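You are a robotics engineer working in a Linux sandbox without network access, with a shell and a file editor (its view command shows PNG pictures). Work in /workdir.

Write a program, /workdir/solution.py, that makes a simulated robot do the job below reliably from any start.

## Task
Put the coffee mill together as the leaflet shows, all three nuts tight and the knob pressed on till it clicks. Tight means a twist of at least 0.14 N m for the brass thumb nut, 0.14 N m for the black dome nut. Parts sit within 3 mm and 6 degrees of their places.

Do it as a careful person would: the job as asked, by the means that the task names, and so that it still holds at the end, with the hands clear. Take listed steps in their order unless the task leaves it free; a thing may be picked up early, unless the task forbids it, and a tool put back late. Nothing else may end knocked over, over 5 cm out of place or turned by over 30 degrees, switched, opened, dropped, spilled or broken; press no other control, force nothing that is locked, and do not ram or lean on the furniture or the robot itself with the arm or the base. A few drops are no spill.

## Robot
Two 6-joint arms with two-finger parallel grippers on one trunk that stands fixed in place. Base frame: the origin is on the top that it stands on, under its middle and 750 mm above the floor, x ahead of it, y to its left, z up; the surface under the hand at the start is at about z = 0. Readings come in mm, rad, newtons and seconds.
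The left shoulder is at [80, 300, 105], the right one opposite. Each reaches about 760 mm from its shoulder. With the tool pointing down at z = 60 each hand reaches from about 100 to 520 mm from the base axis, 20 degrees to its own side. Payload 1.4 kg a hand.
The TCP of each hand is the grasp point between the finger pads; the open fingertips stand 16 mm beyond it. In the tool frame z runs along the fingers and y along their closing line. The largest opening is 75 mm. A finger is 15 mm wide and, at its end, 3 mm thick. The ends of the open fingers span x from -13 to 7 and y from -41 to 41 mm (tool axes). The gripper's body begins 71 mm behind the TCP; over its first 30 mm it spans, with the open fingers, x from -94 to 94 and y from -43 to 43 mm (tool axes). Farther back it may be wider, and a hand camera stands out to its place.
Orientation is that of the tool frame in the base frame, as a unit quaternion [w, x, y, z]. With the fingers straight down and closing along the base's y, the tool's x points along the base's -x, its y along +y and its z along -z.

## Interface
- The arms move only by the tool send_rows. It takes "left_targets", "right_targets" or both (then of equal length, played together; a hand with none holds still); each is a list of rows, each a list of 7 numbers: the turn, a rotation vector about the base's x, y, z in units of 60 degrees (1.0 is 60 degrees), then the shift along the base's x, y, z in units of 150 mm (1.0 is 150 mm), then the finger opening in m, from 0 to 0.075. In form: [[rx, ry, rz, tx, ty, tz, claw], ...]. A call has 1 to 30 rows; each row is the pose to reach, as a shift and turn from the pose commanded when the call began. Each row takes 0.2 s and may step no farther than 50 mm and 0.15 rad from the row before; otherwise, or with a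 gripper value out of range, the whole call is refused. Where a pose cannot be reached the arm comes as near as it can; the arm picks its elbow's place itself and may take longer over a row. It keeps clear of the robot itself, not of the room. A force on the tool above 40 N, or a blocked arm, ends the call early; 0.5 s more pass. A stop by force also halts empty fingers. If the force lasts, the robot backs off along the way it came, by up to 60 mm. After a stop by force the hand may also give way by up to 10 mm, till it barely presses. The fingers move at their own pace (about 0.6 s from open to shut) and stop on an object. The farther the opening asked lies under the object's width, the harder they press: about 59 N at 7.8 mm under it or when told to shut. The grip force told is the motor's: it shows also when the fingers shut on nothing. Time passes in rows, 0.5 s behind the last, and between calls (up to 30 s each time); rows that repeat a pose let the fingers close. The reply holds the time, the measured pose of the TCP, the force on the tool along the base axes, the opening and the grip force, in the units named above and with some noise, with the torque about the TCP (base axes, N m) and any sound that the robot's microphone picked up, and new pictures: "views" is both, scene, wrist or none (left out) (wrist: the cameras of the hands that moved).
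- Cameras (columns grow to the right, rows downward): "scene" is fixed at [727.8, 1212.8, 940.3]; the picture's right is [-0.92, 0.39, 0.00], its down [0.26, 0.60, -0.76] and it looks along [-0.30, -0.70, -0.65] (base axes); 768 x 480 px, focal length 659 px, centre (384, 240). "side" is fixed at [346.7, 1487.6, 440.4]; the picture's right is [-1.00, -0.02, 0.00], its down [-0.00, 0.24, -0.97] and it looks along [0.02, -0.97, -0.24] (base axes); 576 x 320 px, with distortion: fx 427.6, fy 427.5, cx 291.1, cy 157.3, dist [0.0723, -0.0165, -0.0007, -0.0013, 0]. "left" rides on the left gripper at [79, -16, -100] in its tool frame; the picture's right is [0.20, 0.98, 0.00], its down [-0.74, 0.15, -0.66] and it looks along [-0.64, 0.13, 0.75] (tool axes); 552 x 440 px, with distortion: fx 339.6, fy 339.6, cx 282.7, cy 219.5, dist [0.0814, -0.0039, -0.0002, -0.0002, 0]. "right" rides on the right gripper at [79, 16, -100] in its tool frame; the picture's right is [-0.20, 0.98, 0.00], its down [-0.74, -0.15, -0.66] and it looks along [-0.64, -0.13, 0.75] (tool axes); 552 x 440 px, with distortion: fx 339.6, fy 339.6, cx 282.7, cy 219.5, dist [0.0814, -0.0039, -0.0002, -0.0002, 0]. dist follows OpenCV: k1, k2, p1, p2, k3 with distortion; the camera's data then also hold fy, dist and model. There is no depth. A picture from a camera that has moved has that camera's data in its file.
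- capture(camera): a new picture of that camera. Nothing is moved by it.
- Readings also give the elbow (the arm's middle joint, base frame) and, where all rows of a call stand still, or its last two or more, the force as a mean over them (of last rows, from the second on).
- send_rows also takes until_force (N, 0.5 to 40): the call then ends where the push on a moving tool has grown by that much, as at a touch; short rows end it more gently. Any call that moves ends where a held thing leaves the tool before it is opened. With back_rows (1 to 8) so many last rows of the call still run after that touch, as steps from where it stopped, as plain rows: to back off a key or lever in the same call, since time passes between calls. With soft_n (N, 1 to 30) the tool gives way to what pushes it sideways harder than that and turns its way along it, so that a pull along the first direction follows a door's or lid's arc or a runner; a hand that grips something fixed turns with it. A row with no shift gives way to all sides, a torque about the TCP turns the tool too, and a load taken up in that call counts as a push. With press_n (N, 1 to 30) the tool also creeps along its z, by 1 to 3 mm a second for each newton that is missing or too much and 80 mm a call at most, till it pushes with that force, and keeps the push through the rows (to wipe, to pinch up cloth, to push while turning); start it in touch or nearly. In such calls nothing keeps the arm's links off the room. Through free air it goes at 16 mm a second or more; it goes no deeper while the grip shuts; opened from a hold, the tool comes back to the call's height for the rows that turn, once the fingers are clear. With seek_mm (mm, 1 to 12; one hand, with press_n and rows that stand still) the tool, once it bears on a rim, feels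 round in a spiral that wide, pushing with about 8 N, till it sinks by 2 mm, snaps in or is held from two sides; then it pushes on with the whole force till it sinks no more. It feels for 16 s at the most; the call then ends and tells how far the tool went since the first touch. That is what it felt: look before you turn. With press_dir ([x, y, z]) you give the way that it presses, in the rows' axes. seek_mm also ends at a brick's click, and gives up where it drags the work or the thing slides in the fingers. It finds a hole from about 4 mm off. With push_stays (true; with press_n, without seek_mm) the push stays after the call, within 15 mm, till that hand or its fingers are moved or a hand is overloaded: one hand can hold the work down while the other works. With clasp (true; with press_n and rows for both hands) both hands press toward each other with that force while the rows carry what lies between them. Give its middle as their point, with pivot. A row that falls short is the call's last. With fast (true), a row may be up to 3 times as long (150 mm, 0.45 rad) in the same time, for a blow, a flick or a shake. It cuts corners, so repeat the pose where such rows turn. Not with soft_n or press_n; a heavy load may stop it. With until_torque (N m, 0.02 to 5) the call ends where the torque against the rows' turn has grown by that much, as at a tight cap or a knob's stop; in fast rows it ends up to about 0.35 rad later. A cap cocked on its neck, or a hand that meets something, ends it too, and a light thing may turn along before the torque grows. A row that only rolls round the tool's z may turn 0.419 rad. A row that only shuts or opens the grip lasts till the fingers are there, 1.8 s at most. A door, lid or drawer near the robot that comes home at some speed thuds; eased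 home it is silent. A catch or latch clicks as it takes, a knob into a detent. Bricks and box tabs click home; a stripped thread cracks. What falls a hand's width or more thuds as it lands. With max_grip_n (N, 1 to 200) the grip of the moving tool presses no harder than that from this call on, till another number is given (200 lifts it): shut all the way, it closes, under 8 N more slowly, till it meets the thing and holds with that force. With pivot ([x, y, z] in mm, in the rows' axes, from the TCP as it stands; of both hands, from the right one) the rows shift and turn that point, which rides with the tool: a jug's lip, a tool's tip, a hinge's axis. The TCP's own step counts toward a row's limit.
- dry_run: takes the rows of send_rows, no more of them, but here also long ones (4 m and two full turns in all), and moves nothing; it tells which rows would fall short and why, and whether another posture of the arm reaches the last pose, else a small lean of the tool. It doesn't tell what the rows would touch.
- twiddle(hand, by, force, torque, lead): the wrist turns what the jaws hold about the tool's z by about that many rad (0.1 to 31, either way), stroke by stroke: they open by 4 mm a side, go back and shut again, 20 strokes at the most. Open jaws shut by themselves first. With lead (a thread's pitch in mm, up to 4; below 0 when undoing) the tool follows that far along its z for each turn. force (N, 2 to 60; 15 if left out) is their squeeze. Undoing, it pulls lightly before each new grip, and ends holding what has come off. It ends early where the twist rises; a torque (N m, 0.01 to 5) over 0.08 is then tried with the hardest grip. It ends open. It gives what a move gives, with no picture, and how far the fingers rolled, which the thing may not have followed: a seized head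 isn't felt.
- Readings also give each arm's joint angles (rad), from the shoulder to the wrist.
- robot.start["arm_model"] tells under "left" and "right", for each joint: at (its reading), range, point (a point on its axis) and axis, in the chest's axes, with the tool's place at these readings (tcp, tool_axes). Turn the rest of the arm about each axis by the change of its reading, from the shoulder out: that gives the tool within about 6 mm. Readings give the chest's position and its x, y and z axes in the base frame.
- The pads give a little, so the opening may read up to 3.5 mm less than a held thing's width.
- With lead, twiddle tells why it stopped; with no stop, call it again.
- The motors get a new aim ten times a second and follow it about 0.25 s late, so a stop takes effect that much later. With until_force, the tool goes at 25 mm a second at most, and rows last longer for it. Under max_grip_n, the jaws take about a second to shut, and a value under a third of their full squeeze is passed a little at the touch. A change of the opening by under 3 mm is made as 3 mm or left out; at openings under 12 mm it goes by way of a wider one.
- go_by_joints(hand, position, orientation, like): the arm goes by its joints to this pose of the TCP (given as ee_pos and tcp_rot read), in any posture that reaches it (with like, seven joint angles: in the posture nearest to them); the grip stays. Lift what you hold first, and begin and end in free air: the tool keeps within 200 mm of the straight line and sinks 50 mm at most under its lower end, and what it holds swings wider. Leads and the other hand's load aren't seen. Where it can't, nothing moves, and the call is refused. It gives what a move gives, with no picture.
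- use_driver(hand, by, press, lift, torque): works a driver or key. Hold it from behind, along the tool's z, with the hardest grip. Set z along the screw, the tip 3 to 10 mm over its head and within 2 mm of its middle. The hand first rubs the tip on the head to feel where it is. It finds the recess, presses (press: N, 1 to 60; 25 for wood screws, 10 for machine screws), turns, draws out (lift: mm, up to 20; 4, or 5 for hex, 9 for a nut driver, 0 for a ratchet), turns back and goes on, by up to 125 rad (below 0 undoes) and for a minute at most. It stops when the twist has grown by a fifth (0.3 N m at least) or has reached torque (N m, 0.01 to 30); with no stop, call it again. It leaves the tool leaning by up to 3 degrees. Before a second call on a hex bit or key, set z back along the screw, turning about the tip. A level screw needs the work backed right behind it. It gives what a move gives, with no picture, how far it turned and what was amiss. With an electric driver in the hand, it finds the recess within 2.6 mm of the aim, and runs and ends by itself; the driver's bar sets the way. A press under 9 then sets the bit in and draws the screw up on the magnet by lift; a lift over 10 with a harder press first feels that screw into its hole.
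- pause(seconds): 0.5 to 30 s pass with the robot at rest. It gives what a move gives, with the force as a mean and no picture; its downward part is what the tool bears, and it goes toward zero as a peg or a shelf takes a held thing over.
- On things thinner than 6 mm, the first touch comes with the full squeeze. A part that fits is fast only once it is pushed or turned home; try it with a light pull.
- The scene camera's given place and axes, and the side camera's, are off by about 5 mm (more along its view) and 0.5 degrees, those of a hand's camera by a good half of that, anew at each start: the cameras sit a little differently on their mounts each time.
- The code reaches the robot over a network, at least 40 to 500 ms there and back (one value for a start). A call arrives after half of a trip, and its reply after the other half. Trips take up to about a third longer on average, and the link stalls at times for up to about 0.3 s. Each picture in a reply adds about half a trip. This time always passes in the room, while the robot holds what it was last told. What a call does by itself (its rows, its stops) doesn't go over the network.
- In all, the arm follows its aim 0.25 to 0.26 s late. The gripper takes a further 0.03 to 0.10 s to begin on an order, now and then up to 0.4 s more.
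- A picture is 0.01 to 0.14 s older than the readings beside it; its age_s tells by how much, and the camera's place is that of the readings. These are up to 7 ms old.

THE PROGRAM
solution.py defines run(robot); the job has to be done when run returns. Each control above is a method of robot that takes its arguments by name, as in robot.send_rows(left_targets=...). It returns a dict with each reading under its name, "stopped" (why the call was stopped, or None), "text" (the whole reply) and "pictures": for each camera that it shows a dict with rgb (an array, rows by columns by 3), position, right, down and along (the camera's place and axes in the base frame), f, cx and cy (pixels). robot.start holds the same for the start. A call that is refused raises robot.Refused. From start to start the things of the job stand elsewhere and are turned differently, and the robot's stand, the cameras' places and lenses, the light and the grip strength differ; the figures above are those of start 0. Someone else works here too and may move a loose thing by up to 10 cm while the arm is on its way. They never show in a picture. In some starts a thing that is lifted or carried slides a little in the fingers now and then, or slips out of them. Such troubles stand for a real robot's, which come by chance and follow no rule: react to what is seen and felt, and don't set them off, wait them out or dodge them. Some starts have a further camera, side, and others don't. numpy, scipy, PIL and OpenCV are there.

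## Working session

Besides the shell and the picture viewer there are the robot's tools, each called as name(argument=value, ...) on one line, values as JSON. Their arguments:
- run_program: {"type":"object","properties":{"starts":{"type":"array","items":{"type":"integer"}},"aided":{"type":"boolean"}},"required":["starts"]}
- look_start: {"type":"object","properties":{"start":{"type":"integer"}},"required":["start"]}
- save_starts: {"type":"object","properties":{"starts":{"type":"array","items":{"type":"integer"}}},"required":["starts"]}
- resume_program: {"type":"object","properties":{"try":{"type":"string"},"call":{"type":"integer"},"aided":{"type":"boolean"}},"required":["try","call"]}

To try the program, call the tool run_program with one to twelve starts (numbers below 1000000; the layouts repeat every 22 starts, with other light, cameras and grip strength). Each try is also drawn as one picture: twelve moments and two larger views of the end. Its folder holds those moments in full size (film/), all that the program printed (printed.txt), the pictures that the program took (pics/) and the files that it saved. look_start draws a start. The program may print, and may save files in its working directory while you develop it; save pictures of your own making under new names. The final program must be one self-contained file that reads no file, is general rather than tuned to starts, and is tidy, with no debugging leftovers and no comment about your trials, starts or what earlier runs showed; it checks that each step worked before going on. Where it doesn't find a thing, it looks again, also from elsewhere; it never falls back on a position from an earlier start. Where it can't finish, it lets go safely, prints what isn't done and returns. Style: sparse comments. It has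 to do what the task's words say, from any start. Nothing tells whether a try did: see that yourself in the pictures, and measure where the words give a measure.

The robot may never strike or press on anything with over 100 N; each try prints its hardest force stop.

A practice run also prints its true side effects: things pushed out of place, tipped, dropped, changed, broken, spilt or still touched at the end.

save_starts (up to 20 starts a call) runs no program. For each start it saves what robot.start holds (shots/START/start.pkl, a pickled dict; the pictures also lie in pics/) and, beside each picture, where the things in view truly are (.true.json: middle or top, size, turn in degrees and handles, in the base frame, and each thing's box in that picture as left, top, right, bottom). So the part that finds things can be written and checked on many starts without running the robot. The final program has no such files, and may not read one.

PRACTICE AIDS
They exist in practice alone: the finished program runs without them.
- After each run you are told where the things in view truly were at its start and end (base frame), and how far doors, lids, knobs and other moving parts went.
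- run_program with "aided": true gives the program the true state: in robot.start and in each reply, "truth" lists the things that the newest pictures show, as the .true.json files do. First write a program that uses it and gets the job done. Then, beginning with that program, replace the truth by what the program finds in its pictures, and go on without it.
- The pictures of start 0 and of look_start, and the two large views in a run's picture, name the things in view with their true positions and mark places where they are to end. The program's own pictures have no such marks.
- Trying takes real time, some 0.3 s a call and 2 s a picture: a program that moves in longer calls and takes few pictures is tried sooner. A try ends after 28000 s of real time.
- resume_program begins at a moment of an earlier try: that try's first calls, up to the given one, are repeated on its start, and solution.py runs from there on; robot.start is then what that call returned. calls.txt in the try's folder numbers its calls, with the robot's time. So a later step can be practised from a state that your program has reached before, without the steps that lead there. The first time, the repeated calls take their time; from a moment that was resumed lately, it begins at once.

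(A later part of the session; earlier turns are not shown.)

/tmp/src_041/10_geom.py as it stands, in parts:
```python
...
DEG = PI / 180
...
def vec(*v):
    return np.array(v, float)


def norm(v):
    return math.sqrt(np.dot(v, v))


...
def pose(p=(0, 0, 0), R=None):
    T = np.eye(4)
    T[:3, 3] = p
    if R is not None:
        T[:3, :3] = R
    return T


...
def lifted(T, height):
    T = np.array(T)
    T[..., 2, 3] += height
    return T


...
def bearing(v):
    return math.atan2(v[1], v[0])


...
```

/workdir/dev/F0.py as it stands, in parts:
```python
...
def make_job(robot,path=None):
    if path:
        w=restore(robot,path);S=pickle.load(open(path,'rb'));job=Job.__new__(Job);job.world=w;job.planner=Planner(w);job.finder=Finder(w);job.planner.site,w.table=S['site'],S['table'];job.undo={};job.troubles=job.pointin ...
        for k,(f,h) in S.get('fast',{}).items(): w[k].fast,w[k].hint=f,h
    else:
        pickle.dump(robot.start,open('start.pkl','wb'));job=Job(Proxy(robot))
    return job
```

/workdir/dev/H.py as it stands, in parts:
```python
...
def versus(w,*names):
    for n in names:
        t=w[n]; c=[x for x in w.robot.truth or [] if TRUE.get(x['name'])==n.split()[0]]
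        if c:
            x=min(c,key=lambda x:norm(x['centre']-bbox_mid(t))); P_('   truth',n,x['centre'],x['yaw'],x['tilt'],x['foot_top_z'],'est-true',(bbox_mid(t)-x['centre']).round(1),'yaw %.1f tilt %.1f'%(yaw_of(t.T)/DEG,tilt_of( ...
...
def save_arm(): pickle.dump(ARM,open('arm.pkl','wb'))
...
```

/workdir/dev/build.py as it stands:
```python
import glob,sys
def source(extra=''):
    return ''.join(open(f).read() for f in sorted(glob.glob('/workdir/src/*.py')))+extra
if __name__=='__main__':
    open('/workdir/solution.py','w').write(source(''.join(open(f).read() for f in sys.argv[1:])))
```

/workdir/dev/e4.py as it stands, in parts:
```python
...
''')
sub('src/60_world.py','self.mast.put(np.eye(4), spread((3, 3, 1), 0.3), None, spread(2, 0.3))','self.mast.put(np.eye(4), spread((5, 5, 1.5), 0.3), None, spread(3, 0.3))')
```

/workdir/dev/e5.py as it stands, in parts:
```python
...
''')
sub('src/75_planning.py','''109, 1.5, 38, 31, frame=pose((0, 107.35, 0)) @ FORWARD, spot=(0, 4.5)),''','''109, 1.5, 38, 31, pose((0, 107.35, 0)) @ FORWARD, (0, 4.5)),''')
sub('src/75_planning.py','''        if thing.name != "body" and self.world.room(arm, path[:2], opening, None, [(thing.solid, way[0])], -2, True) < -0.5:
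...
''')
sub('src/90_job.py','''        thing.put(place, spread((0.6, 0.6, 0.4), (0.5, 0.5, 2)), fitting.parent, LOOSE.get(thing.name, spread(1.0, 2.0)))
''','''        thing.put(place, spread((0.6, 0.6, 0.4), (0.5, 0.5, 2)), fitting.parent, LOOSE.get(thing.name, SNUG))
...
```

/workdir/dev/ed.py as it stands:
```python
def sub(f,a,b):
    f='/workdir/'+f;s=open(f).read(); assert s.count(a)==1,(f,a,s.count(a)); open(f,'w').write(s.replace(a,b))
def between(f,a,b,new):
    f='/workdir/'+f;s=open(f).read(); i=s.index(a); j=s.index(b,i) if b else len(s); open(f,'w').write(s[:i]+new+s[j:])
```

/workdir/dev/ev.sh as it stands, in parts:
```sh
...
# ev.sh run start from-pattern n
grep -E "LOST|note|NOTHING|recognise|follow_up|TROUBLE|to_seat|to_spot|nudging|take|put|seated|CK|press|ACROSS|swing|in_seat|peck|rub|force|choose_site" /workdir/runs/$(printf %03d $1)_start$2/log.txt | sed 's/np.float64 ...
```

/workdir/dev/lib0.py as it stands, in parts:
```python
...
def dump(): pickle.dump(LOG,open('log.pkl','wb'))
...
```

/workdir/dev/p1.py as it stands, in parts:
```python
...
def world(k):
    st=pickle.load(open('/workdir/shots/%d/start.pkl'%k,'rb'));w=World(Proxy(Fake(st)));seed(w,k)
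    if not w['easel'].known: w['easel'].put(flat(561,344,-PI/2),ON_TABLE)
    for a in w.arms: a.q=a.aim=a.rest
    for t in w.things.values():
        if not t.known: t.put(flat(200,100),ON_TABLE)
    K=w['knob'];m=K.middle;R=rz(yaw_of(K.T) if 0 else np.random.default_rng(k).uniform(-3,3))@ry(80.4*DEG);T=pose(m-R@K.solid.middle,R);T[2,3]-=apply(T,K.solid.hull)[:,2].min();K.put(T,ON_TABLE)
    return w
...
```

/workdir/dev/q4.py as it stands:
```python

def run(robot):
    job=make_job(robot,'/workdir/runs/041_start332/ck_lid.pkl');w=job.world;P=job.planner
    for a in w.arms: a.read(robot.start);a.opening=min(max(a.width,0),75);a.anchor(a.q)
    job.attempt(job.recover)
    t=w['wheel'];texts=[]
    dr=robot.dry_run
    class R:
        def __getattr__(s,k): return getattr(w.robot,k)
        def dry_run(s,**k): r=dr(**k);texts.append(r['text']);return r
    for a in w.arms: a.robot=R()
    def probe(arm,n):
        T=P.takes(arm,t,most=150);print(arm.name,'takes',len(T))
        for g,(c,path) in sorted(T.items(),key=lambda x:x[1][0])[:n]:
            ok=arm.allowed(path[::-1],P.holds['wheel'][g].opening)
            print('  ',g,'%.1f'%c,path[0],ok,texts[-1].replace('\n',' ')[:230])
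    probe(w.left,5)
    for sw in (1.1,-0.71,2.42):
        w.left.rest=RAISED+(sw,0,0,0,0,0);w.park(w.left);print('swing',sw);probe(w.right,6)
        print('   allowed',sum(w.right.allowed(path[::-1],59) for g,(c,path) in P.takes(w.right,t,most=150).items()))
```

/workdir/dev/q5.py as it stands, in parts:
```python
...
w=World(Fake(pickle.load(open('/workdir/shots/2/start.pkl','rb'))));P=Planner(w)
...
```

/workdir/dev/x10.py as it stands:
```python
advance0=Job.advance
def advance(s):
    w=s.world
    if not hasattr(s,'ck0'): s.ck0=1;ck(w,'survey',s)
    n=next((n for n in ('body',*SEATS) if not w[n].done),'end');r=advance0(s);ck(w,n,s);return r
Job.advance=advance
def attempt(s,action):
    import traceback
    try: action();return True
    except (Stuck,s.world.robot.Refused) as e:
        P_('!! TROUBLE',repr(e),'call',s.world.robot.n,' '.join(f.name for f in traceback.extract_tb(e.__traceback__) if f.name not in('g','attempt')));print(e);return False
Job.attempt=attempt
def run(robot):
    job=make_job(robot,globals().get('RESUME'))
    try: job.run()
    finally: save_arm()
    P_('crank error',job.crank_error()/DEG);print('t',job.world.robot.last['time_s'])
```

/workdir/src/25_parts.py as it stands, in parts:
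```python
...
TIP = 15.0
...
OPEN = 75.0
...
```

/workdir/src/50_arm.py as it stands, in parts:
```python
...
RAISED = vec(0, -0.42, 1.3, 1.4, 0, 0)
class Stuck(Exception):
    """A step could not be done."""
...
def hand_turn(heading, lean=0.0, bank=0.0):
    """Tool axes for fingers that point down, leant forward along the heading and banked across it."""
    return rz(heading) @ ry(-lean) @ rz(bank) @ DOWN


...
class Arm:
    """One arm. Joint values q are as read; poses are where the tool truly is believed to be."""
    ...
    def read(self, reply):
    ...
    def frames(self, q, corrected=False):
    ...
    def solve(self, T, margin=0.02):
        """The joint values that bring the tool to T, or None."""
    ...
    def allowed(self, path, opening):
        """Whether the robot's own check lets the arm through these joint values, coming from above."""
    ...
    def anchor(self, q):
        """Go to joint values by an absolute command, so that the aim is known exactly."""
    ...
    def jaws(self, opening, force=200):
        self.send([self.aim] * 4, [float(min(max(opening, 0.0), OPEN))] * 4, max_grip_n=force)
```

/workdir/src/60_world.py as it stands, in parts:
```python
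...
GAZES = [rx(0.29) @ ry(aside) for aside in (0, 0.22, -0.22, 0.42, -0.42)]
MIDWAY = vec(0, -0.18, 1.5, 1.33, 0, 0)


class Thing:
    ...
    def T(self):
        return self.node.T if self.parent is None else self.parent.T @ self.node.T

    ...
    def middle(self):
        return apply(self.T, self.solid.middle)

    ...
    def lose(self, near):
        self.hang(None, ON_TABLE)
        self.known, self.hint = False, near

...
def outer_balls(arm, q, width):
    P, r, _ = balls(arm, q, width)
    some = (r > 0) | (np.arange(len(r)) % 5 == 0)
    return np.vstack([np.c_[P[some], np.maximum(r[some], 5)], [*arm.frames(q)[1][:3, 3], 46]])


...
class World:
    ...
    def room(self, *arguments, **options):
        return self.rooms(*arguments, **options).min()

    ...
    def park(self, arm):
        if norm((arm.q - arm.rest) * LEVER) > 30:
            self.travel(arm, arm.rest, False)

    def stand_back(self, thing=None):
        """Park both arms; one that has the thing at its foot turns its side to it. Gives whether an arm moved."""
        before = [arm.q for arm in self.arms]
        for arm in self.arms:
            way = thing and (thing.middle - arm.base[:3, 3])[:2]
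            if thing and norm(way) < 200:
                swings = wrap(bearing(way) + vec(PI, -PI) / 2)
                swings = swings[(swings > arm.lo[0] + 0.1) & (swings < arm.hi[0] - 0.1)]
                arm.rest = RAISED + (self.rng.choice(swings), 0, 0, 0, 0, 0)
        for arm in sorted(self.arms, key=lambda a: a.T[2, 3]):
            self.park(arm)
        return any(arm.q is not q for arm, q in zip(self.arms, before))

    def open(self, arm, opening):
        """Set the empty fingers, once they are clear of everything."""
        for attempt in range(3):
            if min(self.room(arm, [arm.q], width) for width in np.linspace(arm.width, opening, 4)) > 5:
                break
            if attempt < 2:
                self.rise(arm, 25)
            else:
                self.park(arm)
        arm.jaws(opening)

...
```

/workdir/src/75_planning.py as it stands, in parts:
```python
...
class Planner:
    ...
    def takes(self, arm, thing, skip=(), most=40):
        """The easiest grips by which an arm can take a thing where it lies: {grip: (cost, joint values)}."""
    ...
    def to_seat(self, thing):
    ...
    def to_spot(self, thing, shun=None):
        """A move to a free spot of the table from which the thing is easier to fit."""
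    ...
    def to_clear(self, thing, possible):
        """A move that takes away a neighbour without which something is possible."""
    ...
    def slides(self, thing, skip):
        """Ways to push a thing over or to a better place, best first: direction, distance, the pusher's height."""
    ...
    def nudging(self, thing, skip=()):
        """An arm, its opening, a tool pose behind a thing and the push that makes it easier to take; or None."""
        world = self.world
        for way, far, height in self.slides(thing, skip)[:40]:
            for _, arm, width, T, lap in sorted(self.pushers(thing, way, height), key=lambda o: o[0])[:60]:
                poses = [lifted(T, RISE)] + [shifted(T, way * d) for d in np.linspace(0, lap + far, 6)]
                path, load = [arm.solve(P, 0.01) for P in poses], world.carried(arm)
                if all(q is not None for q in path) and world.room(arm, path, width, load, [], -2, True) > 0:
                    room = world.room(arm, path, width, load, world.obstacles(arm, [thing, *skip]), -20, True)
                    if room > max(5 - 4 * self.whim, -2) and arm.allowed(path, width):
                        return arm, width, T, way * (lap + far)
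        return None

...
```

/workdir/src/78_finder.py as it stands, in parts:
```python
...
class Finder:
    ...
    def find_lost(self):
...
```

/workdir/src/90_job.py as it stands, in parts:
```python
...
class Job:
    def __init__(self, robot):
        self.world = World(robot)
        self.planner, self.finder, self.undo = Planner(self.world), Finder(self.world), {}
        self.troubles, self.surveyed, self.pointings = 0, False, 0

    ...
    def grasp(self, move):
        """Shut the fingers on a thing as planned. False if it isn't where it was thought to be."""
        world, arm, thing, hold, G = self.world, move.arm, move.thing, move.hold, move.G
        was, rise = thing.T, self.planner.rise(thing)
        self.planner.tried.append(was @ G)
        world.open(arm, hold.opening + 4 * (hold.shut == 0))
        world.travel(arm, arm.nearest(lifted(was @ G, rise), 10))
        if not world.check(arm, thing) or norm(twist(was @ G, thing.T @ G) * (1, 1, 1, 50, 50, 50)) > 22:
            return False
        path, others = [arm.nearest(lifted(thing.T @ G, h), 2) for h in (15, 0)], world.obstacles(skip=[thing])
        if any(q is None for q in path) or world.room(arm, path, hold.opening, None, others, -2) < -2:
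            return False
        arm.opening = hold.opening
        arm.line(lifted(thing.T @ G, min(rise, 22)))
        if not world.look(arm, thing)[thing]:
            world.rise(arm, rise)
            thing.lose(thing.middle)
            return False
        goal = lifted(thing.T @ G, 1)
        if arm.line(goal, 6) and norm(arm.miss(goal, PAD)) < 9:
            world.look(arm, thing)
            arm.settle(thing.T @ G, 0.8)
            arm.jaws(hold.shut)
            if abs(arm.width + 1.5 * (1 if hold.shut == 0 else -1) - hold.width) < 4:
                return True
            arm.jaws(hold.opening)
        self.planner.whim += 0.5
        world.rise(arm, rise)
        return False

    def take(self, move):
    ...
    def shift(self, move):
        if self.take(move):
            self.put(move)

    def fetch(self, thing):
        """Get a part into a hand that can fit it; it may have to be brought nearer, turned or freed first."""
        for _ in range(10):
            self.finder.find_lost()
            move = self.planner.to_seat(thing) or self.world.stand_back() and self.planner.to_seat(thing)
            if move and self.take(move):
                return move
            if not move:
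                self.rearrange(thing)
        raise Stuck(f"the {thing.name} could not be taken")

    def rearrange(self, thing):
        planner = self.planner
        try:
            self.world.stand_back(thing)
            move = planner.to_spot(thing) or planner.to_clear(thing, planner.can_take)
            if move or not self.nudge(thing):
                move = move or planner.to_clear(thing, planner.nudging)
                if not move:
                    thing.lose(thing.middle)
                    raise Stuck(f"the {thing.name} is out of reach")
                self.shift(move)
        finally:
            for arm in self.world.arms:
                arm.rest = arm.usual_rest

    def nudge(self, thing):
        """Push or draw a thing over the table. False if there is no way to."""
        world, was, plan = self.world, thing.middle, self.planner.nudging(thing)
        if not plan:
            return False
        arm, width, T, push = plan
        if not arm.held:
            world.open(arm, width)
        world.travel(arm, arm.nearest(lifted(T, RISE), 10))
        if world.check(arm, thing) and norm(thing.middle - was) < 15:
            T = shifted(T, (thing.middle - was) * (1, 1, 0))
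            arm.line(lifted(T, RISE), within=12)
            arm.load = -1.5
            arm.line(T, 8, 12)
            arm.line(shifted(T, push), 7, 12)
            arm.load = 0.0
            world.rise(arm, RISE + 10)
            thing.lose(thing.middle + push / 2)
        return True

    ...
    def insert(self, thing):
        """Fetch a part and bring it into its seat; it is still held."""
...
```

View /workdir/view/a.png

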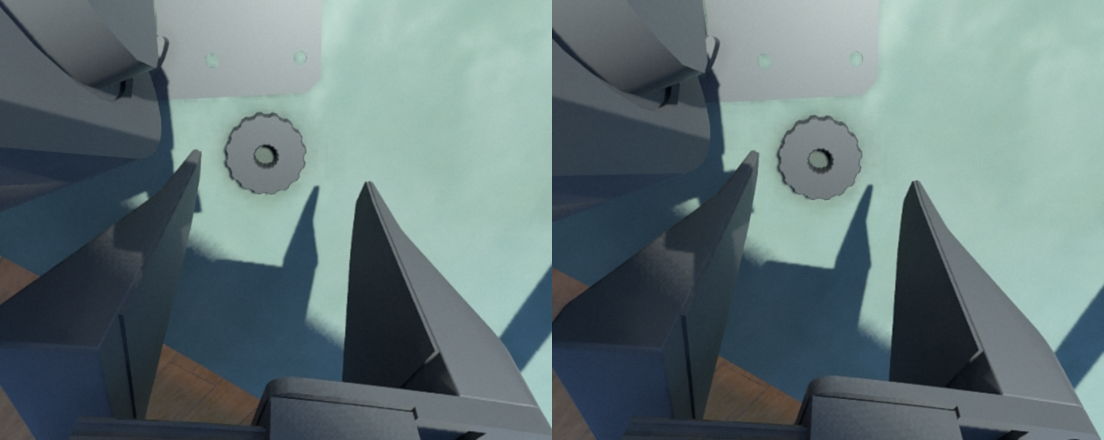

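```bash
cd /workdir; python - <<'E'
import sys;sys.path.insert(0,'dev')
from ed import *
sub('src/60_world.py','''    return np.vstack([np.c_[P[some], np.maximum(r[some], 5)], [*arm.frames(q)[1][:3, 3], 46]])
''','''    shoulder, column = [*arm.frames(q)[1][:3, 3], 46], [*arm.base[:2, 3], 45, 42]
    return np.vstack([np.c_[P[some], np.maximum(r[some], 5)], shoulder, column])
''')
s=open('dev/q4.py').read()
i=s.index('    probe(w.left,5)')
s=s[:i]+'''    for rest in (RAISED+(1.1,0,0,0,0,0),RAISED+(-.71,0,0,0,0,0),RAISED+(2.42,0,0,0,0,0),vec(.75,.05,.8,1.4,0,0),vec(.75,-.15,1.0,1.4,0,0)):
        w.left.rest=rest;w.park(w.left);print('rest',rest);probe(w.right,4)
        print('   allowed',sum(w.right.allowed(path[::-1],59) for g,(c,path) in P.takes(w.right,t,most=150).items()))
'''
open('dev/q4.py','w').write(s)
E
python dev/build.py dev/H.py dev/F0.py dev/x10.py dev/q4.py
```

```text
(no output)
```

resume_program(try="041_start332", call=462, aided=true)

```text
start 332: the program ran to its end; ended at 1005 s after 51 calls; force stops 0; side effects: none; picture: runs/048_start332/film.png
truly, at the start (base frame, mm): coffee mill body middle [387.0, 228.0, 47.0], turned -42.0 degrees; grounds drawer middle [258.0, 473.0, 21.0], turned -17.0 degrees; ring burr middle [96.0, 101.0, 11.0], turned -137.0 degrees; burr spindle middle [240.0, 168.0, 63.0], turned -126.0 degrees; copper hopper middle [669.0, 577.0, 23.0], turned 126.0 degrees; hopper lid middle [173.0, -49.0, 7.0], turned 123.0 degrees; grind wheel middle [-3.0, 228.0, 5.0], turned -61.0 degrees; steel crank middle [116.0, 407.0, 12.0], turned 155.0 degrees; brass thumb nut middle [480.0, 448.0, 8.0], turned -71.0 degrees; brass thumb nut middle [701.0, 433.0, 8.0], turned -168.0 degrees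; black dome nut middle [313.0, 142.0, 10.0], turned -20.0 degrees; crank knob middle [508.0, 295.0, 13.0], turned 133.0 degrees; leaflet middle [598.0, 88.0, 133.0], turned -128.0 degrees; spindle block middle [240.0, 168.0, 7.0], turned -126.0 degrees
truly, at the end (base frame, mm): coffee mill body middle [393.0, 226.0, 47.0], turned -136.0 degrees; grounds drawer middle [373.0, 246.0, 31.0], turned -135.0 degrees; burr spindle middle [392.0, 226.0, 111.0], turned -137.0 degrees; copper hopper middle [392.0, 226.0, 99.0], turned 44.0 degrees; hopper lid middle [392.0, 227.0, 129.0], turned -172.0 degrees; grind wheel middle [-3.0, 228.0, 5.0], turned -61.0 degrees; steel crank middle [116.0, 407.0, 12.0], turned 155.0 degrees; brass thumb nut middle [391.0, 154.0, 89.0], turned -179.0 degrees; brass thumb nut middle [393.0, 298.0, 89.0], turned -138.0 degrees; black dome nut middle [313.0, 142.0, 10.0], turned -20.0 degrees; crank knob middle [508.0, 295.0, 13.0], turned 133.0 degrees
e reaches the last pose from here)
   344 4.0 [1.64 0.59 1.63 0.21 0.16 0.17] False right hand would fall short: row 9, 10, 11, 12, 13, 14 (row 9: the arm would meet the other arm; short by 35.0 mm and 0.017 rad; no clear posture reaches the last pose from here)
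   299 4.1 [ 1.69  0.58  1.64  0.2  -0.05 -0.06] False right hand would fall short: row 9, 10, 11, 12, 13, 14 (row 9: the arm would meet the robot's body; short by 14.0 mm and 0.0 rad; no clear posture reaches the last pose from here)
   allowed 0
rest [0.75 0.05 0.8  1.4  0.   0.  ]
right takes 14
   389 0.4 [1.59 0.62 1.56 0.3  0.36 0.42] False right hand would fall short: row 9, 10, 11, 12, 13, 14 (row 9: the arm would meet the robot's body; short by 12.0 mm and 0.017 rad; no clear posture reaches the last pose from here)
   390 0.6 [1.58 0.57 1.7  0.11 0.41 0.39] False right hand would fall short: row 9, 10, 11, 12, 13, 14 (row 9: the arm would meet the robot's body; short by 12.0 mm and 0.017 rad; no clear posture reaches the last pose from here)
   435 1.2 [1.53 0.65 1.55 0.31 0.61 0.66] False right hand would fall short: row 9, 10, 11, 12, 13, 14 (row 9: the arm would meet the robot's body; short by 14.0 mm and 0.017 rad; no clear posture reaches the last pose from here)
   388 1.2 [1.61 0.68 1.4  0.49 0.3  0.43] False right hand would fall short: row 9, 10, 11, 12, 13, 14 (row 9: the arm would meet the robot's body; short by 12.0 mm and 0.017 rad; no clear posture reaches the last pose from here)
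   allowed 0
rest [ 0.75 -0.15  1.    1.4   0.    0.  ]
right takes 9
   389 0.4 [1.59 0.62 1.56 0.3  0.36 0.42] False right hand would fall short: row 9, 10, 11, 12, 13, 14 (row 9: the arm would meet the robot's body; short by 12.0 mm and 0.017 rad; no clear posture reaches the last pose from here)
   390 0.6 [1.58 0.57 1.7  0.11 0.41 0.39] False right hand would fall short: row 9, 10, 11, 12, 13, 14 (row 9: the arm would meet the robot's body; short by 12.0 mm and 0.017 rad; no clear posture reaches the last pose from here)
   435 1.6 [1.53 0.65 1.55 0.31 0.61 0.66] False right hand would fall short: row 9, 10, 11, 12, 13, 14 (row 9: the arm would meet the robot's body; short by 14.0 mm and 0.017 rad; no clear posture reaches the last pose from here)
   297 2.3 [ 1.68  0.73  1.28  0.61 -0.03 -0.07] False right hand would fall short: row 9, 10, 11, 12, 13, 14 (row 9: the arm would meet the robot's body; short by 20.0 mm and 0.017 rad; no clear posture reaches the last pose from here)
   allowed 0
```

```bash
cd /workdir; sed 's/right hand would fall short//; s/no clear posture reaches the last pose from here/NCP/' runs/048_start332/printed.txt | cut -c1-170; for r in 044 045; do ls -d runs/${r}_*; head -c 1800 runs/${r}_*/printed.txt; done; cat dev/q3.py
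```

```text
rest [ 1.1  -0.42  1.3   1.4   0.    0.  ]
right takes 0
   allowed 0
rest [-0.71 -0.42  1.3   1.4   0.    0.  ]
right takes 2
   299 4.1 [ 1.69  0.58  1.64  0.2  -0.05 -0.06] False : row 9, 10, 11, 12, 13, 14 (row 9: the arm would meet the robot's body; short by 14.0 mm and 0.0 rad; NCP)
   344 4.2 [1.64 0.59 1.63 0.21 0.16 0.17] False : row 9, 10, 11, 12, 13, 14 (row 9: the arm would meet the robot's body; short by 21.0 mm and 0.017 rad; NCP)
   allowed 0
rest [ 2.42 -0.42  1.3   1.4   0.    0.  ]
right takes 4
   390 0.6 [1.58 0.57 1.7  0.11 0.41 0.39] False : row 9, 10, 11, 12, 13, 14 (row 9: the arm would meet the other arm; short by 101.0 mm and 0.122 rad; NCP)
   298 2.8 [ 1.69  0.65  1.47  0.4  -0.04 -0.06] False : row 9, 10, 11, 12, 13, 14 (row 9: the arm would meet the other arm; short by 41.0 mm and 0.017 rad; NCP)
   344 4.0 [1.64 0.59 1.63 0.21 0.16 0.17] False : row 9, 10, 11, 12, 13, 14 (row 9: the arm would meet the other arm; short by 35.0 mm and 0.017 rad; NCP)
   299 4.1 [ 1.69  0.58  1.64  0.2  -0.05 -0.06] False : row 9, 10, 11, 12, 13, 14 (row 9: the arm would meet the robot's body; short by 14.0 mm and 0.0 rad; NCP)
   allowed 0
rest [0.75 0.05 0.8  1.4  0.   0.  ]
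right takes 14
   389 0.4 [1.59 0.62 1.56 0.3  0.36 0.42] False : row 9, 10, 11, 12, 13, 14 (row 9: the arm would meet the robot's body; short by 12.0 mm and 0.017 rad; NCP)
   390 0.6 [1.58 0.57 1.7  0.11 0.41 0.39] False : row 9, 10, 11, 12, 13, 14 (row 9: the arm would meet the robot's body; short by 12.0 mm and 0.017 rad; NCP)
   435 1.2 [1.53 0.65 1.55 0.31 0.61 0.66] False : row 9, 10, 11, 12, 13, 14 (row 9: the arm would meet the robot's body; short by 14.0 mm and 0.017 rad; NCP)
   388 1.2 [1.61 0.68 1.4  0.49 0.3  0.43] False : row 9, 10, 11, 12, 13, 14 (row 9: the arm would meet the robot's body; short by 12.0 mm and 0.017 rad; NCP)
   allowed 0
rest [ 0.75 -0.15  1.    1.4   0.    0.  ]
right takes 9
   389 0.4 [1.59 0.62 1.56 0.3  0.36 0.42] False : row 9, 10, 11, 12, 13, 14 (row 9: the arm would meet the robot's body; short by 12.0 mm and 0.017 rad; NCP)
   390 0.6 [1.58 0.57 1.7  0.11 0.41 0.39] False : row 9, 10, 11, 12, 13, 14 (row 9: the arm would meet the robot's body; short by 12.0 mm and 0.017 rad; NCP)
   435 1.6 [1.53 0.65 1.55 0.31 0.61 0.66] False : row 9, 10, 11, 12, 13, 14 (row 9: the arm would meet the robot's body; short by 14.0 mm and 0.017 rad; NCP)
   297 2.3 [ 1.68  0.73  1.28  0.61 -0.03 -0.07] False : row 9, 10, 11, 12, 13, 14 (row 9: the arm would meet the robot's body; short by 20.0 mm and 0.017 rad; NCP)
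   allowed 0
runs/044_start2
True [-2.59 -0.41  1.28  1.41 -0.01  1.  ] True [ 1.1  -0.42  1.31  1.39  0.   -0.  ]
60 120 every row is in reach
30 120 right hand would fall short: row 8, 9 (row 8: the arm would meet the robot's body; short by 22.0 mm and 0.017 rad; no clear posture reaches the last p
0 120 right hand would fall short: row 7, 8, 9 (row 7: the arm would meet the robot's body; short by 25.0 mm and 0.035 rad; no clear posture reaches the las
60 160 every row is in reach
30 160 right hand would fall short: row 9 (row 9: the arm would meet the robot's body; short by 44.0 mm and 0.052 rad; no clear posture reaches the last pose
0 160 right hand would fall short: row 7, 8, 9 (row 7: the arm would meet the robot's body; short by 3.0 mm and 0.0 rad; no clear posture reaches the last p
60 200 every row is in reach
30 200 every row is in reach
0 200 right hand would fall short: row 8, 9 (row 8: the arm would meet the robot's body; short by 36.0 mm and 0.052 rad; no clear posture reaches the last p
60 300 every row is in reach
30 300 every row is in reach
0 300 every row is in reach
60 400 right hand would fall short: row 7, 8, 9 (row 7: joint 4 at its end (1 is at the shoulder); short by 21.0 mm and 0.07 rad; no clear posture reaches th
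30 400 right hand would fall short: row 7, 8, 9 (row 7: joint 4 at its end (1 is at the shoulder); short by 22.0 mm and 0.07 rad; no clear posture reaches th
0 400 right hand would fall short: row 7, 8, 9 (row 7: joint 4 at its end (1 is at the shoulder); short by 23.0 mm and 0.087 rad; no clear posture reaches t
runs/045_start2
True [-2.58 -0.42  1.29  1.41 -0.01  0.99] True [ 1.1  -0.42  1.3   1.4   0.    0.  ]
60 120 every row is in reach
30 120 right hand would fall short: row 8, 9 (row 8: the arm would meet the robot's body; short by 22.0 mm and 0.017 rad; no clear posture reaches the last p
0 120 right hand would fall short: row 7, 8, 9 (row 7: the arm would meet the robot's body; short by 25.0 mm and 0.035 rad; no clear posture reaches the las
60 160 every row is in reach
30 160 right hand would fall short: row 9 (row 9: the arm would meet the robot's body; short by 44.0 mm and 0.052 rad; no clear posture reaches the last pose
0 160 right hand would fall short: row 7, 8, 9 (row 7: the arm would meet the robot's body; short by 3.0 mm and 0.0 rad; no clear posture reaches the last p
60 200 every row is in reach
30 200 every row is in reach
0 200 right hand would fall short: row 8, 9 (row 8: the arm would meet the robot's body; short by 36.0 mm and 0.052 rad; no clear posture reaches the last p
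60 300 every row is in reach
30 300 every row is in reach
0 300 every row is in reach
60 400 right hand would fall short: row 7, 8, 9 (row 7: joint 4 at its end (1 is at the shoulder); short by 21.0 mm and 0.07 rad; no clear posture reaches th
30 400 right hand would fall short: row 7, 8, 9 (row 7: joint 4 at its end (1 is at the shoulder); short by 22.0 mm and 0.07 rad; no clear posture reaches th
0 400 right hand would fall short: row 7, 8, 9 (row 7: joint 4 at its end (1 is at the shoulder); short by 23.0 mm and 0.087 rad; no clear posture reaches t
def ask(a,path,op):
    top = RAISED + path[0] * (1, 0, 0, 0, 0, 1)
    lead_in = [*np.linspace(a.aim, top, 6)[1:], *np.linspace(top, path[0], 5)[1:-1]]
    rows=lead_in+path
    return a.robot.dry_run(**a.rows(rows,[op]*len(rows)))['text']
def run(robot):
    w=World(robot);P=Planner(w);out=[];rng=np.random.default_rng(0)
    for a in w.arms:
        a.anchor(a.q);a.follow([a.q + (0, -0.15, -0.09, 0, 0, 0), RAISED + a.q * (1, 0, 0, 0, 0, 0),a.rest])
    a=w.left
    print(a.follow([RAISED+(-2.6,0,0,0,0,1.0)]),a.q,a.follow([a.rest]),a.q)
    a=w.right
    for z in (120,160,200,300,400):
        for x in (60,30,0):
            q=a.backward(pose((x,0,z),hand_turn(PI/2,0.6)));print(x,z,ask(a,[q],0)[:150])
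    for name,xy in (('wheel',(-3,228)),('dome',(-35,-71))):
        t=w[name];t.lay(flat(*xy),1)
        for a in w.arms:
            way=[lifted(t.T,h) for h in (45,30,15,0)];cost=P.ease(a,t,[way])[0];G=np.flatnonzero(np.isfinite(cost))
            for g in rng.permutation(G)[:220]:
                path=[a.backward(T@P.tools[name][g]) for T in way];op=P.holds[name][g].opening+4
                out.append((name,a.name,g,path,op,ask(a,path,op)))
    pickle.dump(out,open('map.pkl','wb'))
```

```bash
cd /workdir; python - <<'E'
import sys;sys.path.insert(0,'dev')
from ed import *
between('src/60_world.py','    def stand_back(','    def open(self','''    def stand_back(self, thing=None):
        """Park both arms; one that has the thing at its foot leans away from it. Gives whether an arm moved."""
        before = [arm.q for arm in self.arms]
        for arm in self.arms if thing else ():
            away = (arm.base[:3, 3] - thing.middle)[:2]
            q = np.clip(AVERTED + (bearing(away), 0, 0, 0, 0, 0), arm.lo + 0.1, arm.hi - 0.1)
            if norm(away) < 180 and self.room(arm, [q], OPEN, alone=True) > 25:
                arm.rest = q
        for arm in sorted(self.arms, key=lambda a: a.T[2, 3]):
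            self.park(arm)
        return any(arm.q is not q for arm, q in zip(self.arms, before))

''')
sub('src/60_world.py','''MIDWAY = vec(0, -0.18, 1.5, 1.33, 0, 0)
''','''MIDWAY = vec(0, -0.18, 1.5, 1.33, 0, 0)
AVERTED = vec(0, 0.05, 0.8, 1.4, 0, 0)
''')
open('dev/q5.py','w').write('''
def run(robot):
    job=make_job(robot,'/workdir/runs/041_start332/ck_lid.pkl');w=job.world;P=job.planner
    for a in w.arms: a.read(robot.start);a.opening=min(max(a.width,0),75);a.anchor(a.q)
    job.attempt(job.recover)
    t=w['wheel']
    for k in range(3):
        job.attempt(lambda:job.rearrange(t));job.attempt(job.finder.find_lost);versus(w,'wheel')
        if t.middle[1]<170: break
    job.attempt(job.advance);save_arm()
''')
E
python dev/build.py dev/H.py dev/F0.py dev/x10.py dev/q5.py
```

```text
(no output)
```

resume_program(try="041_start332", call=462, aided=true)

```text
start 332: the program ran to its end; ended at 1071 s after 69 calls; force stops 0; side effects: none; picture: runs/049_start332/film.png
truly, at the start (base frame, mm): coffee mill body middle [387.0, 228.0, 47.0], turned -42.0 degrees; grounds drawer middle [258.0, 473.0, 21.0], turned -17.0 degrees; ring burr middle [96.0, 101.0, 11.0], turned -137.0 degrees; burr spindle middle [240.0, 168.0, 63.0], turned -126.0 degrees; copper hopper middle [669.0, 577.0, 23.0], turned 126.0 degrees; hopper lid middle [173.0, -49.0, 7.0], turned 123.0 degrees; grind wheel middle [-3.0, 228.0, 5.0], turned -61.0 degrees; steel crank middle [116.0, 407.0, 12.0], turned 155.0 degrees; brass thumb nut middle [480.0, 448.0, 8.0], turned -71.0 degrees; brass thumb nut middle [701.0, 433.0, 8.0], turned -168.0 degrees; black dome nut middle [313.0, 142.0, 10.0], turned -20.0 degrees; crank knob middle [508.0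, 295.0, 13.0], turned 133.0 degrees; leaflet middle [598.0, 88.0, 133.0], turned -128.0 degrees; spindle block middle [240.0, 168.0, 7.0], turned -126.0 degrees
truly, at the end (base frame, mm): coffee mill body middle [393.0, 226.0, 47.0], turned -136.0 degrees; grounds drawer middle [373.0, 246.0, 31.0], turned -135.0 degrees; burr spindle middle [392.0, 226.0, 111.0], turned -137.0 degrees; copper hopper middle [392.0, 226.0, 99.0], turned 44.0 degrees; hopper lid middle [392.0, 227.0, 129.0], turned -172.0 degrees; grind wheel middle [392.0, 226.0, 141.0], turned 91.0 degrees; steel crank middle [116.0, 407.0, 12.0], turned 155.0 degrees; brass thumb nut middle [391.0, 154.0, 89.0], turned -179.0 degrees; brass thumb nut middle [393.0, 298.0, 89.0], turned -138.0 degrees; black dome nut middle [313.0, 142.0, 10.0], turned -20.0 degrees; crank knob middle [508.0, 295.0, 13.0], turned 133.0 degrees; spindle block middle [238.0, 169.0, 7.0], turned -126.0 degrees; leaflet middle [598.0, 88.0, 133.0], turned -128.0 degrees
```

```bash
cd /workdir; sed 's/np.float64//g; s/array//g; s/  */ /g' runs/049_start332/log.txt | grep -v "see#.* s0" | cut -c1-230 | head -50
```

```text
 stand_back (True, [(0.87), (-0.5)])
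 to_spot wheel left w39 lean18 q[-2.82 -0.21 2.56 1.04 0.21 -0.59] to 218/-74/119 tilt0
 #484 send t1006 n4 l [-9.8, 215.6, 56.1] F [2.1, 1.5, -0.9] T [0.04, 0.02, 0.02] w 59.1 0.1 left hand out of reach, approached as far as the arm can: row 2 (row 2: the arm would meet the robot's body; short by 6.0 mm and 0.0 rad)
 truth wheel [-5.0, 228.0, 49.0] -61.0 1 [44.0, 55.0] est-true [-3.5 -6.4 0.4] yaw 2.3 tilt 1.3
 take (True, 'wheel', 38.1, 'level 2.1/1.5', 'call', 492, 't', 1015.6, None)
 truth wheel [123.0, 95.0, 5.0] 57.0 0 [0.0, 10.0] est-true [-3.8 -8.2 -0.2] yaw 119.7 tilt 0.0
 put ('wheel', ([-2.4, 2.3, 0. , -0. , 0. , -0.3]), None)
 truth wheel [123.0, 95.0, 5.0] 57.0 0 [0.0, 10.0] est-true [-3.8 -8.2 -0.2] yaw 119.7 tilt 0.0
== CK survey call 501 t 1032.6 real 46
 to_seat wheel left w39 lean18 q[-1.32 -0.25 2.47 0.63 0.18 0.47]
 truth wheel [122.0, 95.0, 49.0] 57.0 0 [44.0, 54.0] est-true [-3.8 -7.3 0.1] yaw 119.6 tilt 0.6
 take (True, 'wheel', 37.8, 'level 1.9/1.5', 'call', 515, 't', 1051.2, None)
 see#517 spindle FAILED 0.41 p0.21 [-0.2 -0.1 0.1 0.1 -0.1 -9.6]
 see#517 spindle FAILED 0.41 p0.21 [ -0.5 -0.4 0.4 -0.3 -0.1 -10.2]
 sink 26.5 [-0.2 0.2 25.6 0. -0.2 -0. ] F[ 1.5 -0.1 1. ]
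 see#523 spindle FAILED 0.45 p0.12 [-0.1 -0.1 0.3 0.3 0.2 -4. ]
 sink 13.9 [-0.3 0.1 12.6 0.2 -0.3 -0. ] F[ 1.1 -0.9 1.3]
 sink 5.5 [-0.2 0.2 4.1 0. -0.1 -0.1] F[2.4 0.2 0.3]
 sink -4.0 [-0.2 0.2 -0.2 -0.1 0.6 -0.1] F[ 2.1 -0.9 3.5]
 truth wheel [392.0, 226.0, 141.0] 91.0 0 [136.0, 146.0] est-true [-3.9 -6.1 0. ] yaw 152.9 tilt 0.9
 seated (True, 'wheel', ([0.23, 0.21, 0.13]), 'tilt 0.9', None)
== CK wheel call 531 t 1070.2 real 92
```

```bash
cd /workdir; python - <<'E'
import sys;sys.path.insert(0,'dev')
from ed import *
between('src/90_job.py','    def fetch(','    def nudge(self','''    def fetch(self, thing):
        """Get a part into a hand that can fit it; it may have to be brought nearer, turned or freed first."""
        planner = self.planner
        for _ in range(12):
            self.finder.find_lost()
            move = self.balks < 2 and (planner.to_seat(thing) or self.world.stand_back() and planner.to_seat(thing))
            if move and self.take(move):
                return move
            if not move:
                self.rearrange(thing)
        raise Stuck(f"the {thing.name} could not be taken")

    def rearrange(self, thing):
        """Carry or push a thing to a better place, or clear away what prevents that."""
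        planner, balked = self.planner, self.balks > 1
        try:
            self.world.stand_back(thing)
            self.balks *= not balked
            if balked and self.nudge(thing):
                return
            move = planner.to_spot(thing) or planner.to_clear(thing, planner.can_take)
            if not move and self.nudge(thing):
                return
            move = move or planner.to_clear(thing, planner.nudging)
            if not move:
                thing.lose(thing.middle)
                raise Stuck(f"the {thing.name} is out of reach")
            self.shift(move)
        finally:
            for arm in self.world.arms:
                arm.rest = arm.usual_rest

''')
sub('src/90_job.py','self.troubles, self.surveyed, self.pointings = 0, False, 0','self.troubles, self.balks, self.surveyed, self.pointings = 0, 0, False, 0')
sub('src/90_job.py','''- hold.width) < 4:
                return True
            arm.jaws(hold.opening)
        self.planner.whim += 0.5
''','''- hold.width) < 4:
                self.balks = 0
                return True
            arm.jaws(hold.opening)
        self.balks += 1
        self.planner.whim += 0.5
''')
sub('src/75_planning.py','''        for way, far, height in self.slides(thing, skip)[:40]:''','''        for way, far, height in () if thing.parent else self.slides(thing, skip)[:40]:''')
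sub('dev/x10.py','' if 0 else 'def run(robot):','def run(robot):')
s=open('dev/F0.py').read().replace('job.troubles=job.pointings=0','job.troubles=job.balks=job.pointings=0');open('dev/F0.py','w').write(s)
s=open('dev/q5.py').read().replace("        job.attempt(lambda:job.rearrange(t))","        job.balks=2;job.attempt(lambda:job.rearrange(t))");open('dev/q5.py','w').write(s)
E
grep -c "job.balks" dev/F0.py dev/x10.py; python dev/build.py dev/H.py dev/F0.py dev/x10.py dev/q5.py
```

```text
dev/F0.py:1
dev/x10.py:0
```

resume_program(try="041_start332", call=462, aided=true)

```text
start 332: the program ran to its end; ended at 1445 s after 1004 calls; force stops 0; side effects: none; picture: runs/050_start332/film.png
truly, at the start (base frame, mm): coffee mill body middle [387.0, 228.0, 47.0], turned -42.0 degrees; grounds drawer middle [258.0, 473.0, 21.0], turned -17.0 degrees; ring burr middle [96.0, 101.0, 11.0], turned -137.0 degrees; burr spindle middle [240.0, 168.0, 63.0], turned -126.0 degrees; copper hopper middle [669.0, 577.0, 23.0], turned 126.0 degrees; hopper lid middle [173.0, -49.0, 7.0], turned 123.0 degrees; grind wheel middle [-3.0, 228.0, 5.0], turned -61.0 degrees; steel crank middle [116.0, 407.0, 12.0], turned 155.0 degrees; brass thumb nut middle [480.0, 448.0, 8.0], turned -71.0 degrees; brass thumb nut middle [701.0, 433.0, 8.0], turned -168.0 degrees; black dome nut middle [313.0, 142.0, 10.0], turned -20.0 degrees; crank knob middle [508.0, 295.0, 13.0], turned 133.0 degrees; leaflet middle [598.0, 88.0, 133.0], turned -128.0 degrees; spindle block middle [240.0, 168.0, 7.0], turned -126.0 degrees
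truly, at the end (base frame, mm): coffee mill body middle [393.0, 226.0, 47.0], turned -136.0 degrees; grounds drawer middle [373.0, 246.0, 31.0], turned -135.0 degrees; burr spindle middle [392.0, 226.0, 111.0], turned -137.0 degrees; copper hopper middle [392.0, 226.0, 99.0], turned 44.0 degrees; hopper lid middle [392.0, 227.0, 129.0], turned -172.0 degrees; grind wheel middle [-3.0, 228.0, 5.0], turned -61.0 degrees; steel crank middle [116.0, 407.0, 12.0], turned 155.0 degrees; brass thumb nut middle [393.0, 298.0, 89.0], turned -138.0 degrees; black dome nut middle [313.0, 142.0, 10.0], turned -20.0 degrees; crank knob middle [508.0, 295.0, 13.0], turned 133.0 degrees
the wheel is out of reach
the wheel is out of reach
the wheel is out of reach
```

```bash
cd /workdir; sed 's/np.float64//g; s/array//g; s/  */ /g' runs/050_start332/log.txt | grep -v "see#.* s0" | cut -c1-230 | head -50
```

```text
 stand_back (True, [(0.87), (-0.5)])
 to_spot wheel left w39 lean18 q[-2.82 -0.21 2.56 1.04 0.21 -0.59] to 218/-74/135 tilt0
 #571 send t1056 n4 l [-9.0, 215.3, 58.1] F [0.4, 0.0, 0.4] T [0.02, -0.04, -0.03] w 59.1 0.1 left hand out of reach, approached as far as the arm can: row 2 (row 2: the arm would meet the robot's body; short by 8.0 mm and 0.0 rad
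 #574 send t1059 n15 l [-8.7, 215.5, 53.4] F [0.0, -0.4, 0.3] T [0.01, -0.03, -0.01] w 59.1 0.0 left hand out of reach, approached as far as the arm can: row 3 (row 3: the arm would meet the robot's body; short by 4.0 mm and 0.0 r
 truth wheel [-3.0, 228.0, 5.0] -61.0 0 [0.0, 10.0] est-true [-3.5 -5.5 -0.2] yaw 1.1 tilt 0.0
 take (False, 'wheel', 59.1, 'level 80.9/1.5', 'call', 576, 't', 1061.4, None)
 truth wheel [-3.0, 228.0, 5.0] -61.0 0 [0.0, 10.0] est-true [-3.5 -5.5 -0.2] yaw 1.1 tilt 0.0
 stand_back (True, [(0.86), (-0.5)])
 to_spot none wheel
 lose ('LOST', 'wheel', ([ -6., 223., 5.]))
!! TROUBLE Stuck('the wheel is out of reach') call 932 <lambda> rearrange
 note ('wheel', 'worth 0.62', ([ -6., 222., 5.]), 'yaw 5 tilt 0', (([-3., -6., -0.]), -61.0, 0))
 truth wheel [-3.0, 228.0, 5.0] -61.0 0 [0.0, 10.0] est-true [-3.3 -5.9 -0.2] yaw 5.4 tilt 0.0
 stand_back (True, [(0.87), (-0.5)])
 to_spot none wheel
 lose ('LOST', 'wheel', ([ -6., 222., 5.]))
!! TROUBLE Stuck('the wheel is out of reach') call 1093 <lambda> rearrange
 note ('wheel', 'worth 0.66', ([ -7., 224., 5.]), 'yaw -5 tilt 0', (([-4., -4., -0.]), -61.0, 0))
 truth wheel [-3.0, 228.0, 5.0] -61.0 0 [0.0, 10.0] est-true [-4.3 -3.5 -0.2] yaw -4.8 tilt 0.0
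== CK survey call 1095 t 1292.0 real 454
 to_seat none wheel
 stand_back (True, [(1.1), (-0.5)])
 to_seat none wheel
 stand_back (True, [(0.84), (-0.5)])
 to_spot none wheel
 lose ('LOST', 'wheel', ([ -7., 224., 5.]))
!! TROUBLE Stuck('the wheel is out of reach') call 1466 advance advance fit insert fetch rearrange
```

```bash
cd /workdir; cat > dev/q4.py <<'E'

def run(robot):
    job=make_job(robot,'/workdir/runs/041_start332/ck_lid.pkl');w=job.world;P=job.planner
    for a in w.arms: a.read(robot.start);a.opening=min(max(a.width,0),75);a.anchor(a.q)
    job.attempt(job.recover)
    t=w['wheel'];texts=[];out=[]
    dr=robot.dry_run
    class R:
        def __getattr__(s,k): return getattr(w.robot,k)
        def dry_run(s,**k): r=dr(**k);texts.append(r['text']);return r
    for a in w.arms: a.robot=R()
    w.stand_back(t)
    al=Arm.allowed
    def allowed(a,path,op):
        ok=al(a,path,op);out.append((a.name,path,op,texts[-1]));return ok
    Arm.allowed=allowed
    P.nudging(t);pickle.dump(out,open('nud.pkl','wb'))
    a=w.right;M=[]
    for lean in (25,35,45,55):
      for z in (2,):
        for y in (180,210,240,260):
            row=''
            for x in (-50,-35,-20,-5,10,25):
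                R_=hand_turn(bearing(vec(x,y,0)-a.base[:3,3]),lean*DEG);T=pose(vec(x,y,z+4)-R_[:,2]*TIP,R_)
                path=[a.solve(lifted(T,h),.01) for h in (45,0)]
                if any(q is None for q in path): row+=' ik ';continue
                ok=al(a,path,0);m=re.search(r'row (\d+): the arm would meet the (\w+)',texts[-1])
                row+=' ok ' if ok else ' %s%s '%(m[1],m[2][0]) if m else ' ?? '
            print(lean,y,row)
E
python dev/build.py dev/H.py dev/F0.py dev/x10.py dev/q4.py
```

```text
(no output)
```

resume_program(try="041_start332", call=462, aided=true)

```text
start 332: the program ran to its end; ended at 1044 s after 182 calls; force stops 0; side effects: none; picture: runs/051_start332/film.png
truly, at the start (base frame, mm): coffee mill body middle [387.0, 228.0, 47.0], turned -42.0 degrees; grounds drawer middle [258.0, 473.0, 21.0], turned -17.0 degrees; ring burr middle [96.0, 101.0, 11.0], turned -137.0 degrees; burr spindle middle [240.0, 168.0, 63.0], turned -126.0 degrees; copper hopper middle [669.0, 577.0, 23.0], turned 126.0 degrees; hopper lid middle [173.0, -49.0, 7.0], turned 123.0 degrees; grind wheel middle [-3.0, 228.0, 5.0], turned -61.0 degrees; steel crank middle [116.0, 407.0, 12.0], turned 155.0 degrees; brass thumb nut middle [480.0, 448.0, 8.0], turned -71.0 degrees; brass thumb nut middle [701.0, 433.0, 8.0], turned -168.0 degrees; black dome nut middle [313.0, 142.0, 10.0], turned -20.0 degrees; crank knob middle [508.0, 295.0, 13.0], turned 133.0 degrees; leaflet middle [598.0, 88.0, 133.0], turned -128.0 degrees; spindle block middle [240.0, 168.0, 7.0], turned -126.0 degrees
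truly, at the end (base frame, mm): coffee mill body middle [393.0, 226.0, 47.0], turned -136.0 degrees; grounds drawer middle [373.0, 246.0, 31.0], turned -135.0 degrees; burr spindle middle [392.0, 226.0, 111.0], turned -137.0 degrees; copper hopper middle [392.0, 226.0, 99.0], turned 44.0 degrees; hopper lid middle [392.0, 227.0, 129.0], turned -172.0 degrees; grind wheel middle [-3.0, 228.0, 5.0], turned -61.0 degrees; steel crank middle [116.0, 407.0, 12.0], turned 155.0 degrees; brass thumb nut middle [391.0, 154.0, 89.0], turned -179.0 degrees; brass thumb nut middle [393.0, 298.0, 89.0], turned -138.0 degrees; black dome nut middle [313.0, 142.0, 10.0], turned -20.0 degrees; crank knob middle [508.0, 295.0, 13.0], turned 133.0 degrees
25 180  7r  9r  9r  9r  9r  9r 
25 210  ok  11r  9r  9r  9r  9r 
25 240  9r  9o  9o  9o  9o  9o 
25 260  ik  ik  ik  ik  ik  ik 
35 180  7r  8r  9r  9r  9r  9r 
35 210  7r  11r  9r  9r  9r  9r 
35 240  12r  11r  9r  9r  9o  9r 
35 260  12r  9o  9o  9o  9o  9o 
45 180  7r  7r  8r  9r  9r  9r 
45 210  7r  8r  9r  9r  9r  9r 
45 240  8r  9r  9r  9r  9r  9r 
45 260  12r  9r  9r  9o  9r  9o 
55 180  7r  7r  8r  8r  9r  9r 
55 210  7r  8r  8r  9r  9r  9r 
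55 240  8r  9r  9r  9r  9r  9r 
55 260  11r  9r  9r  9r  9r  9o
```

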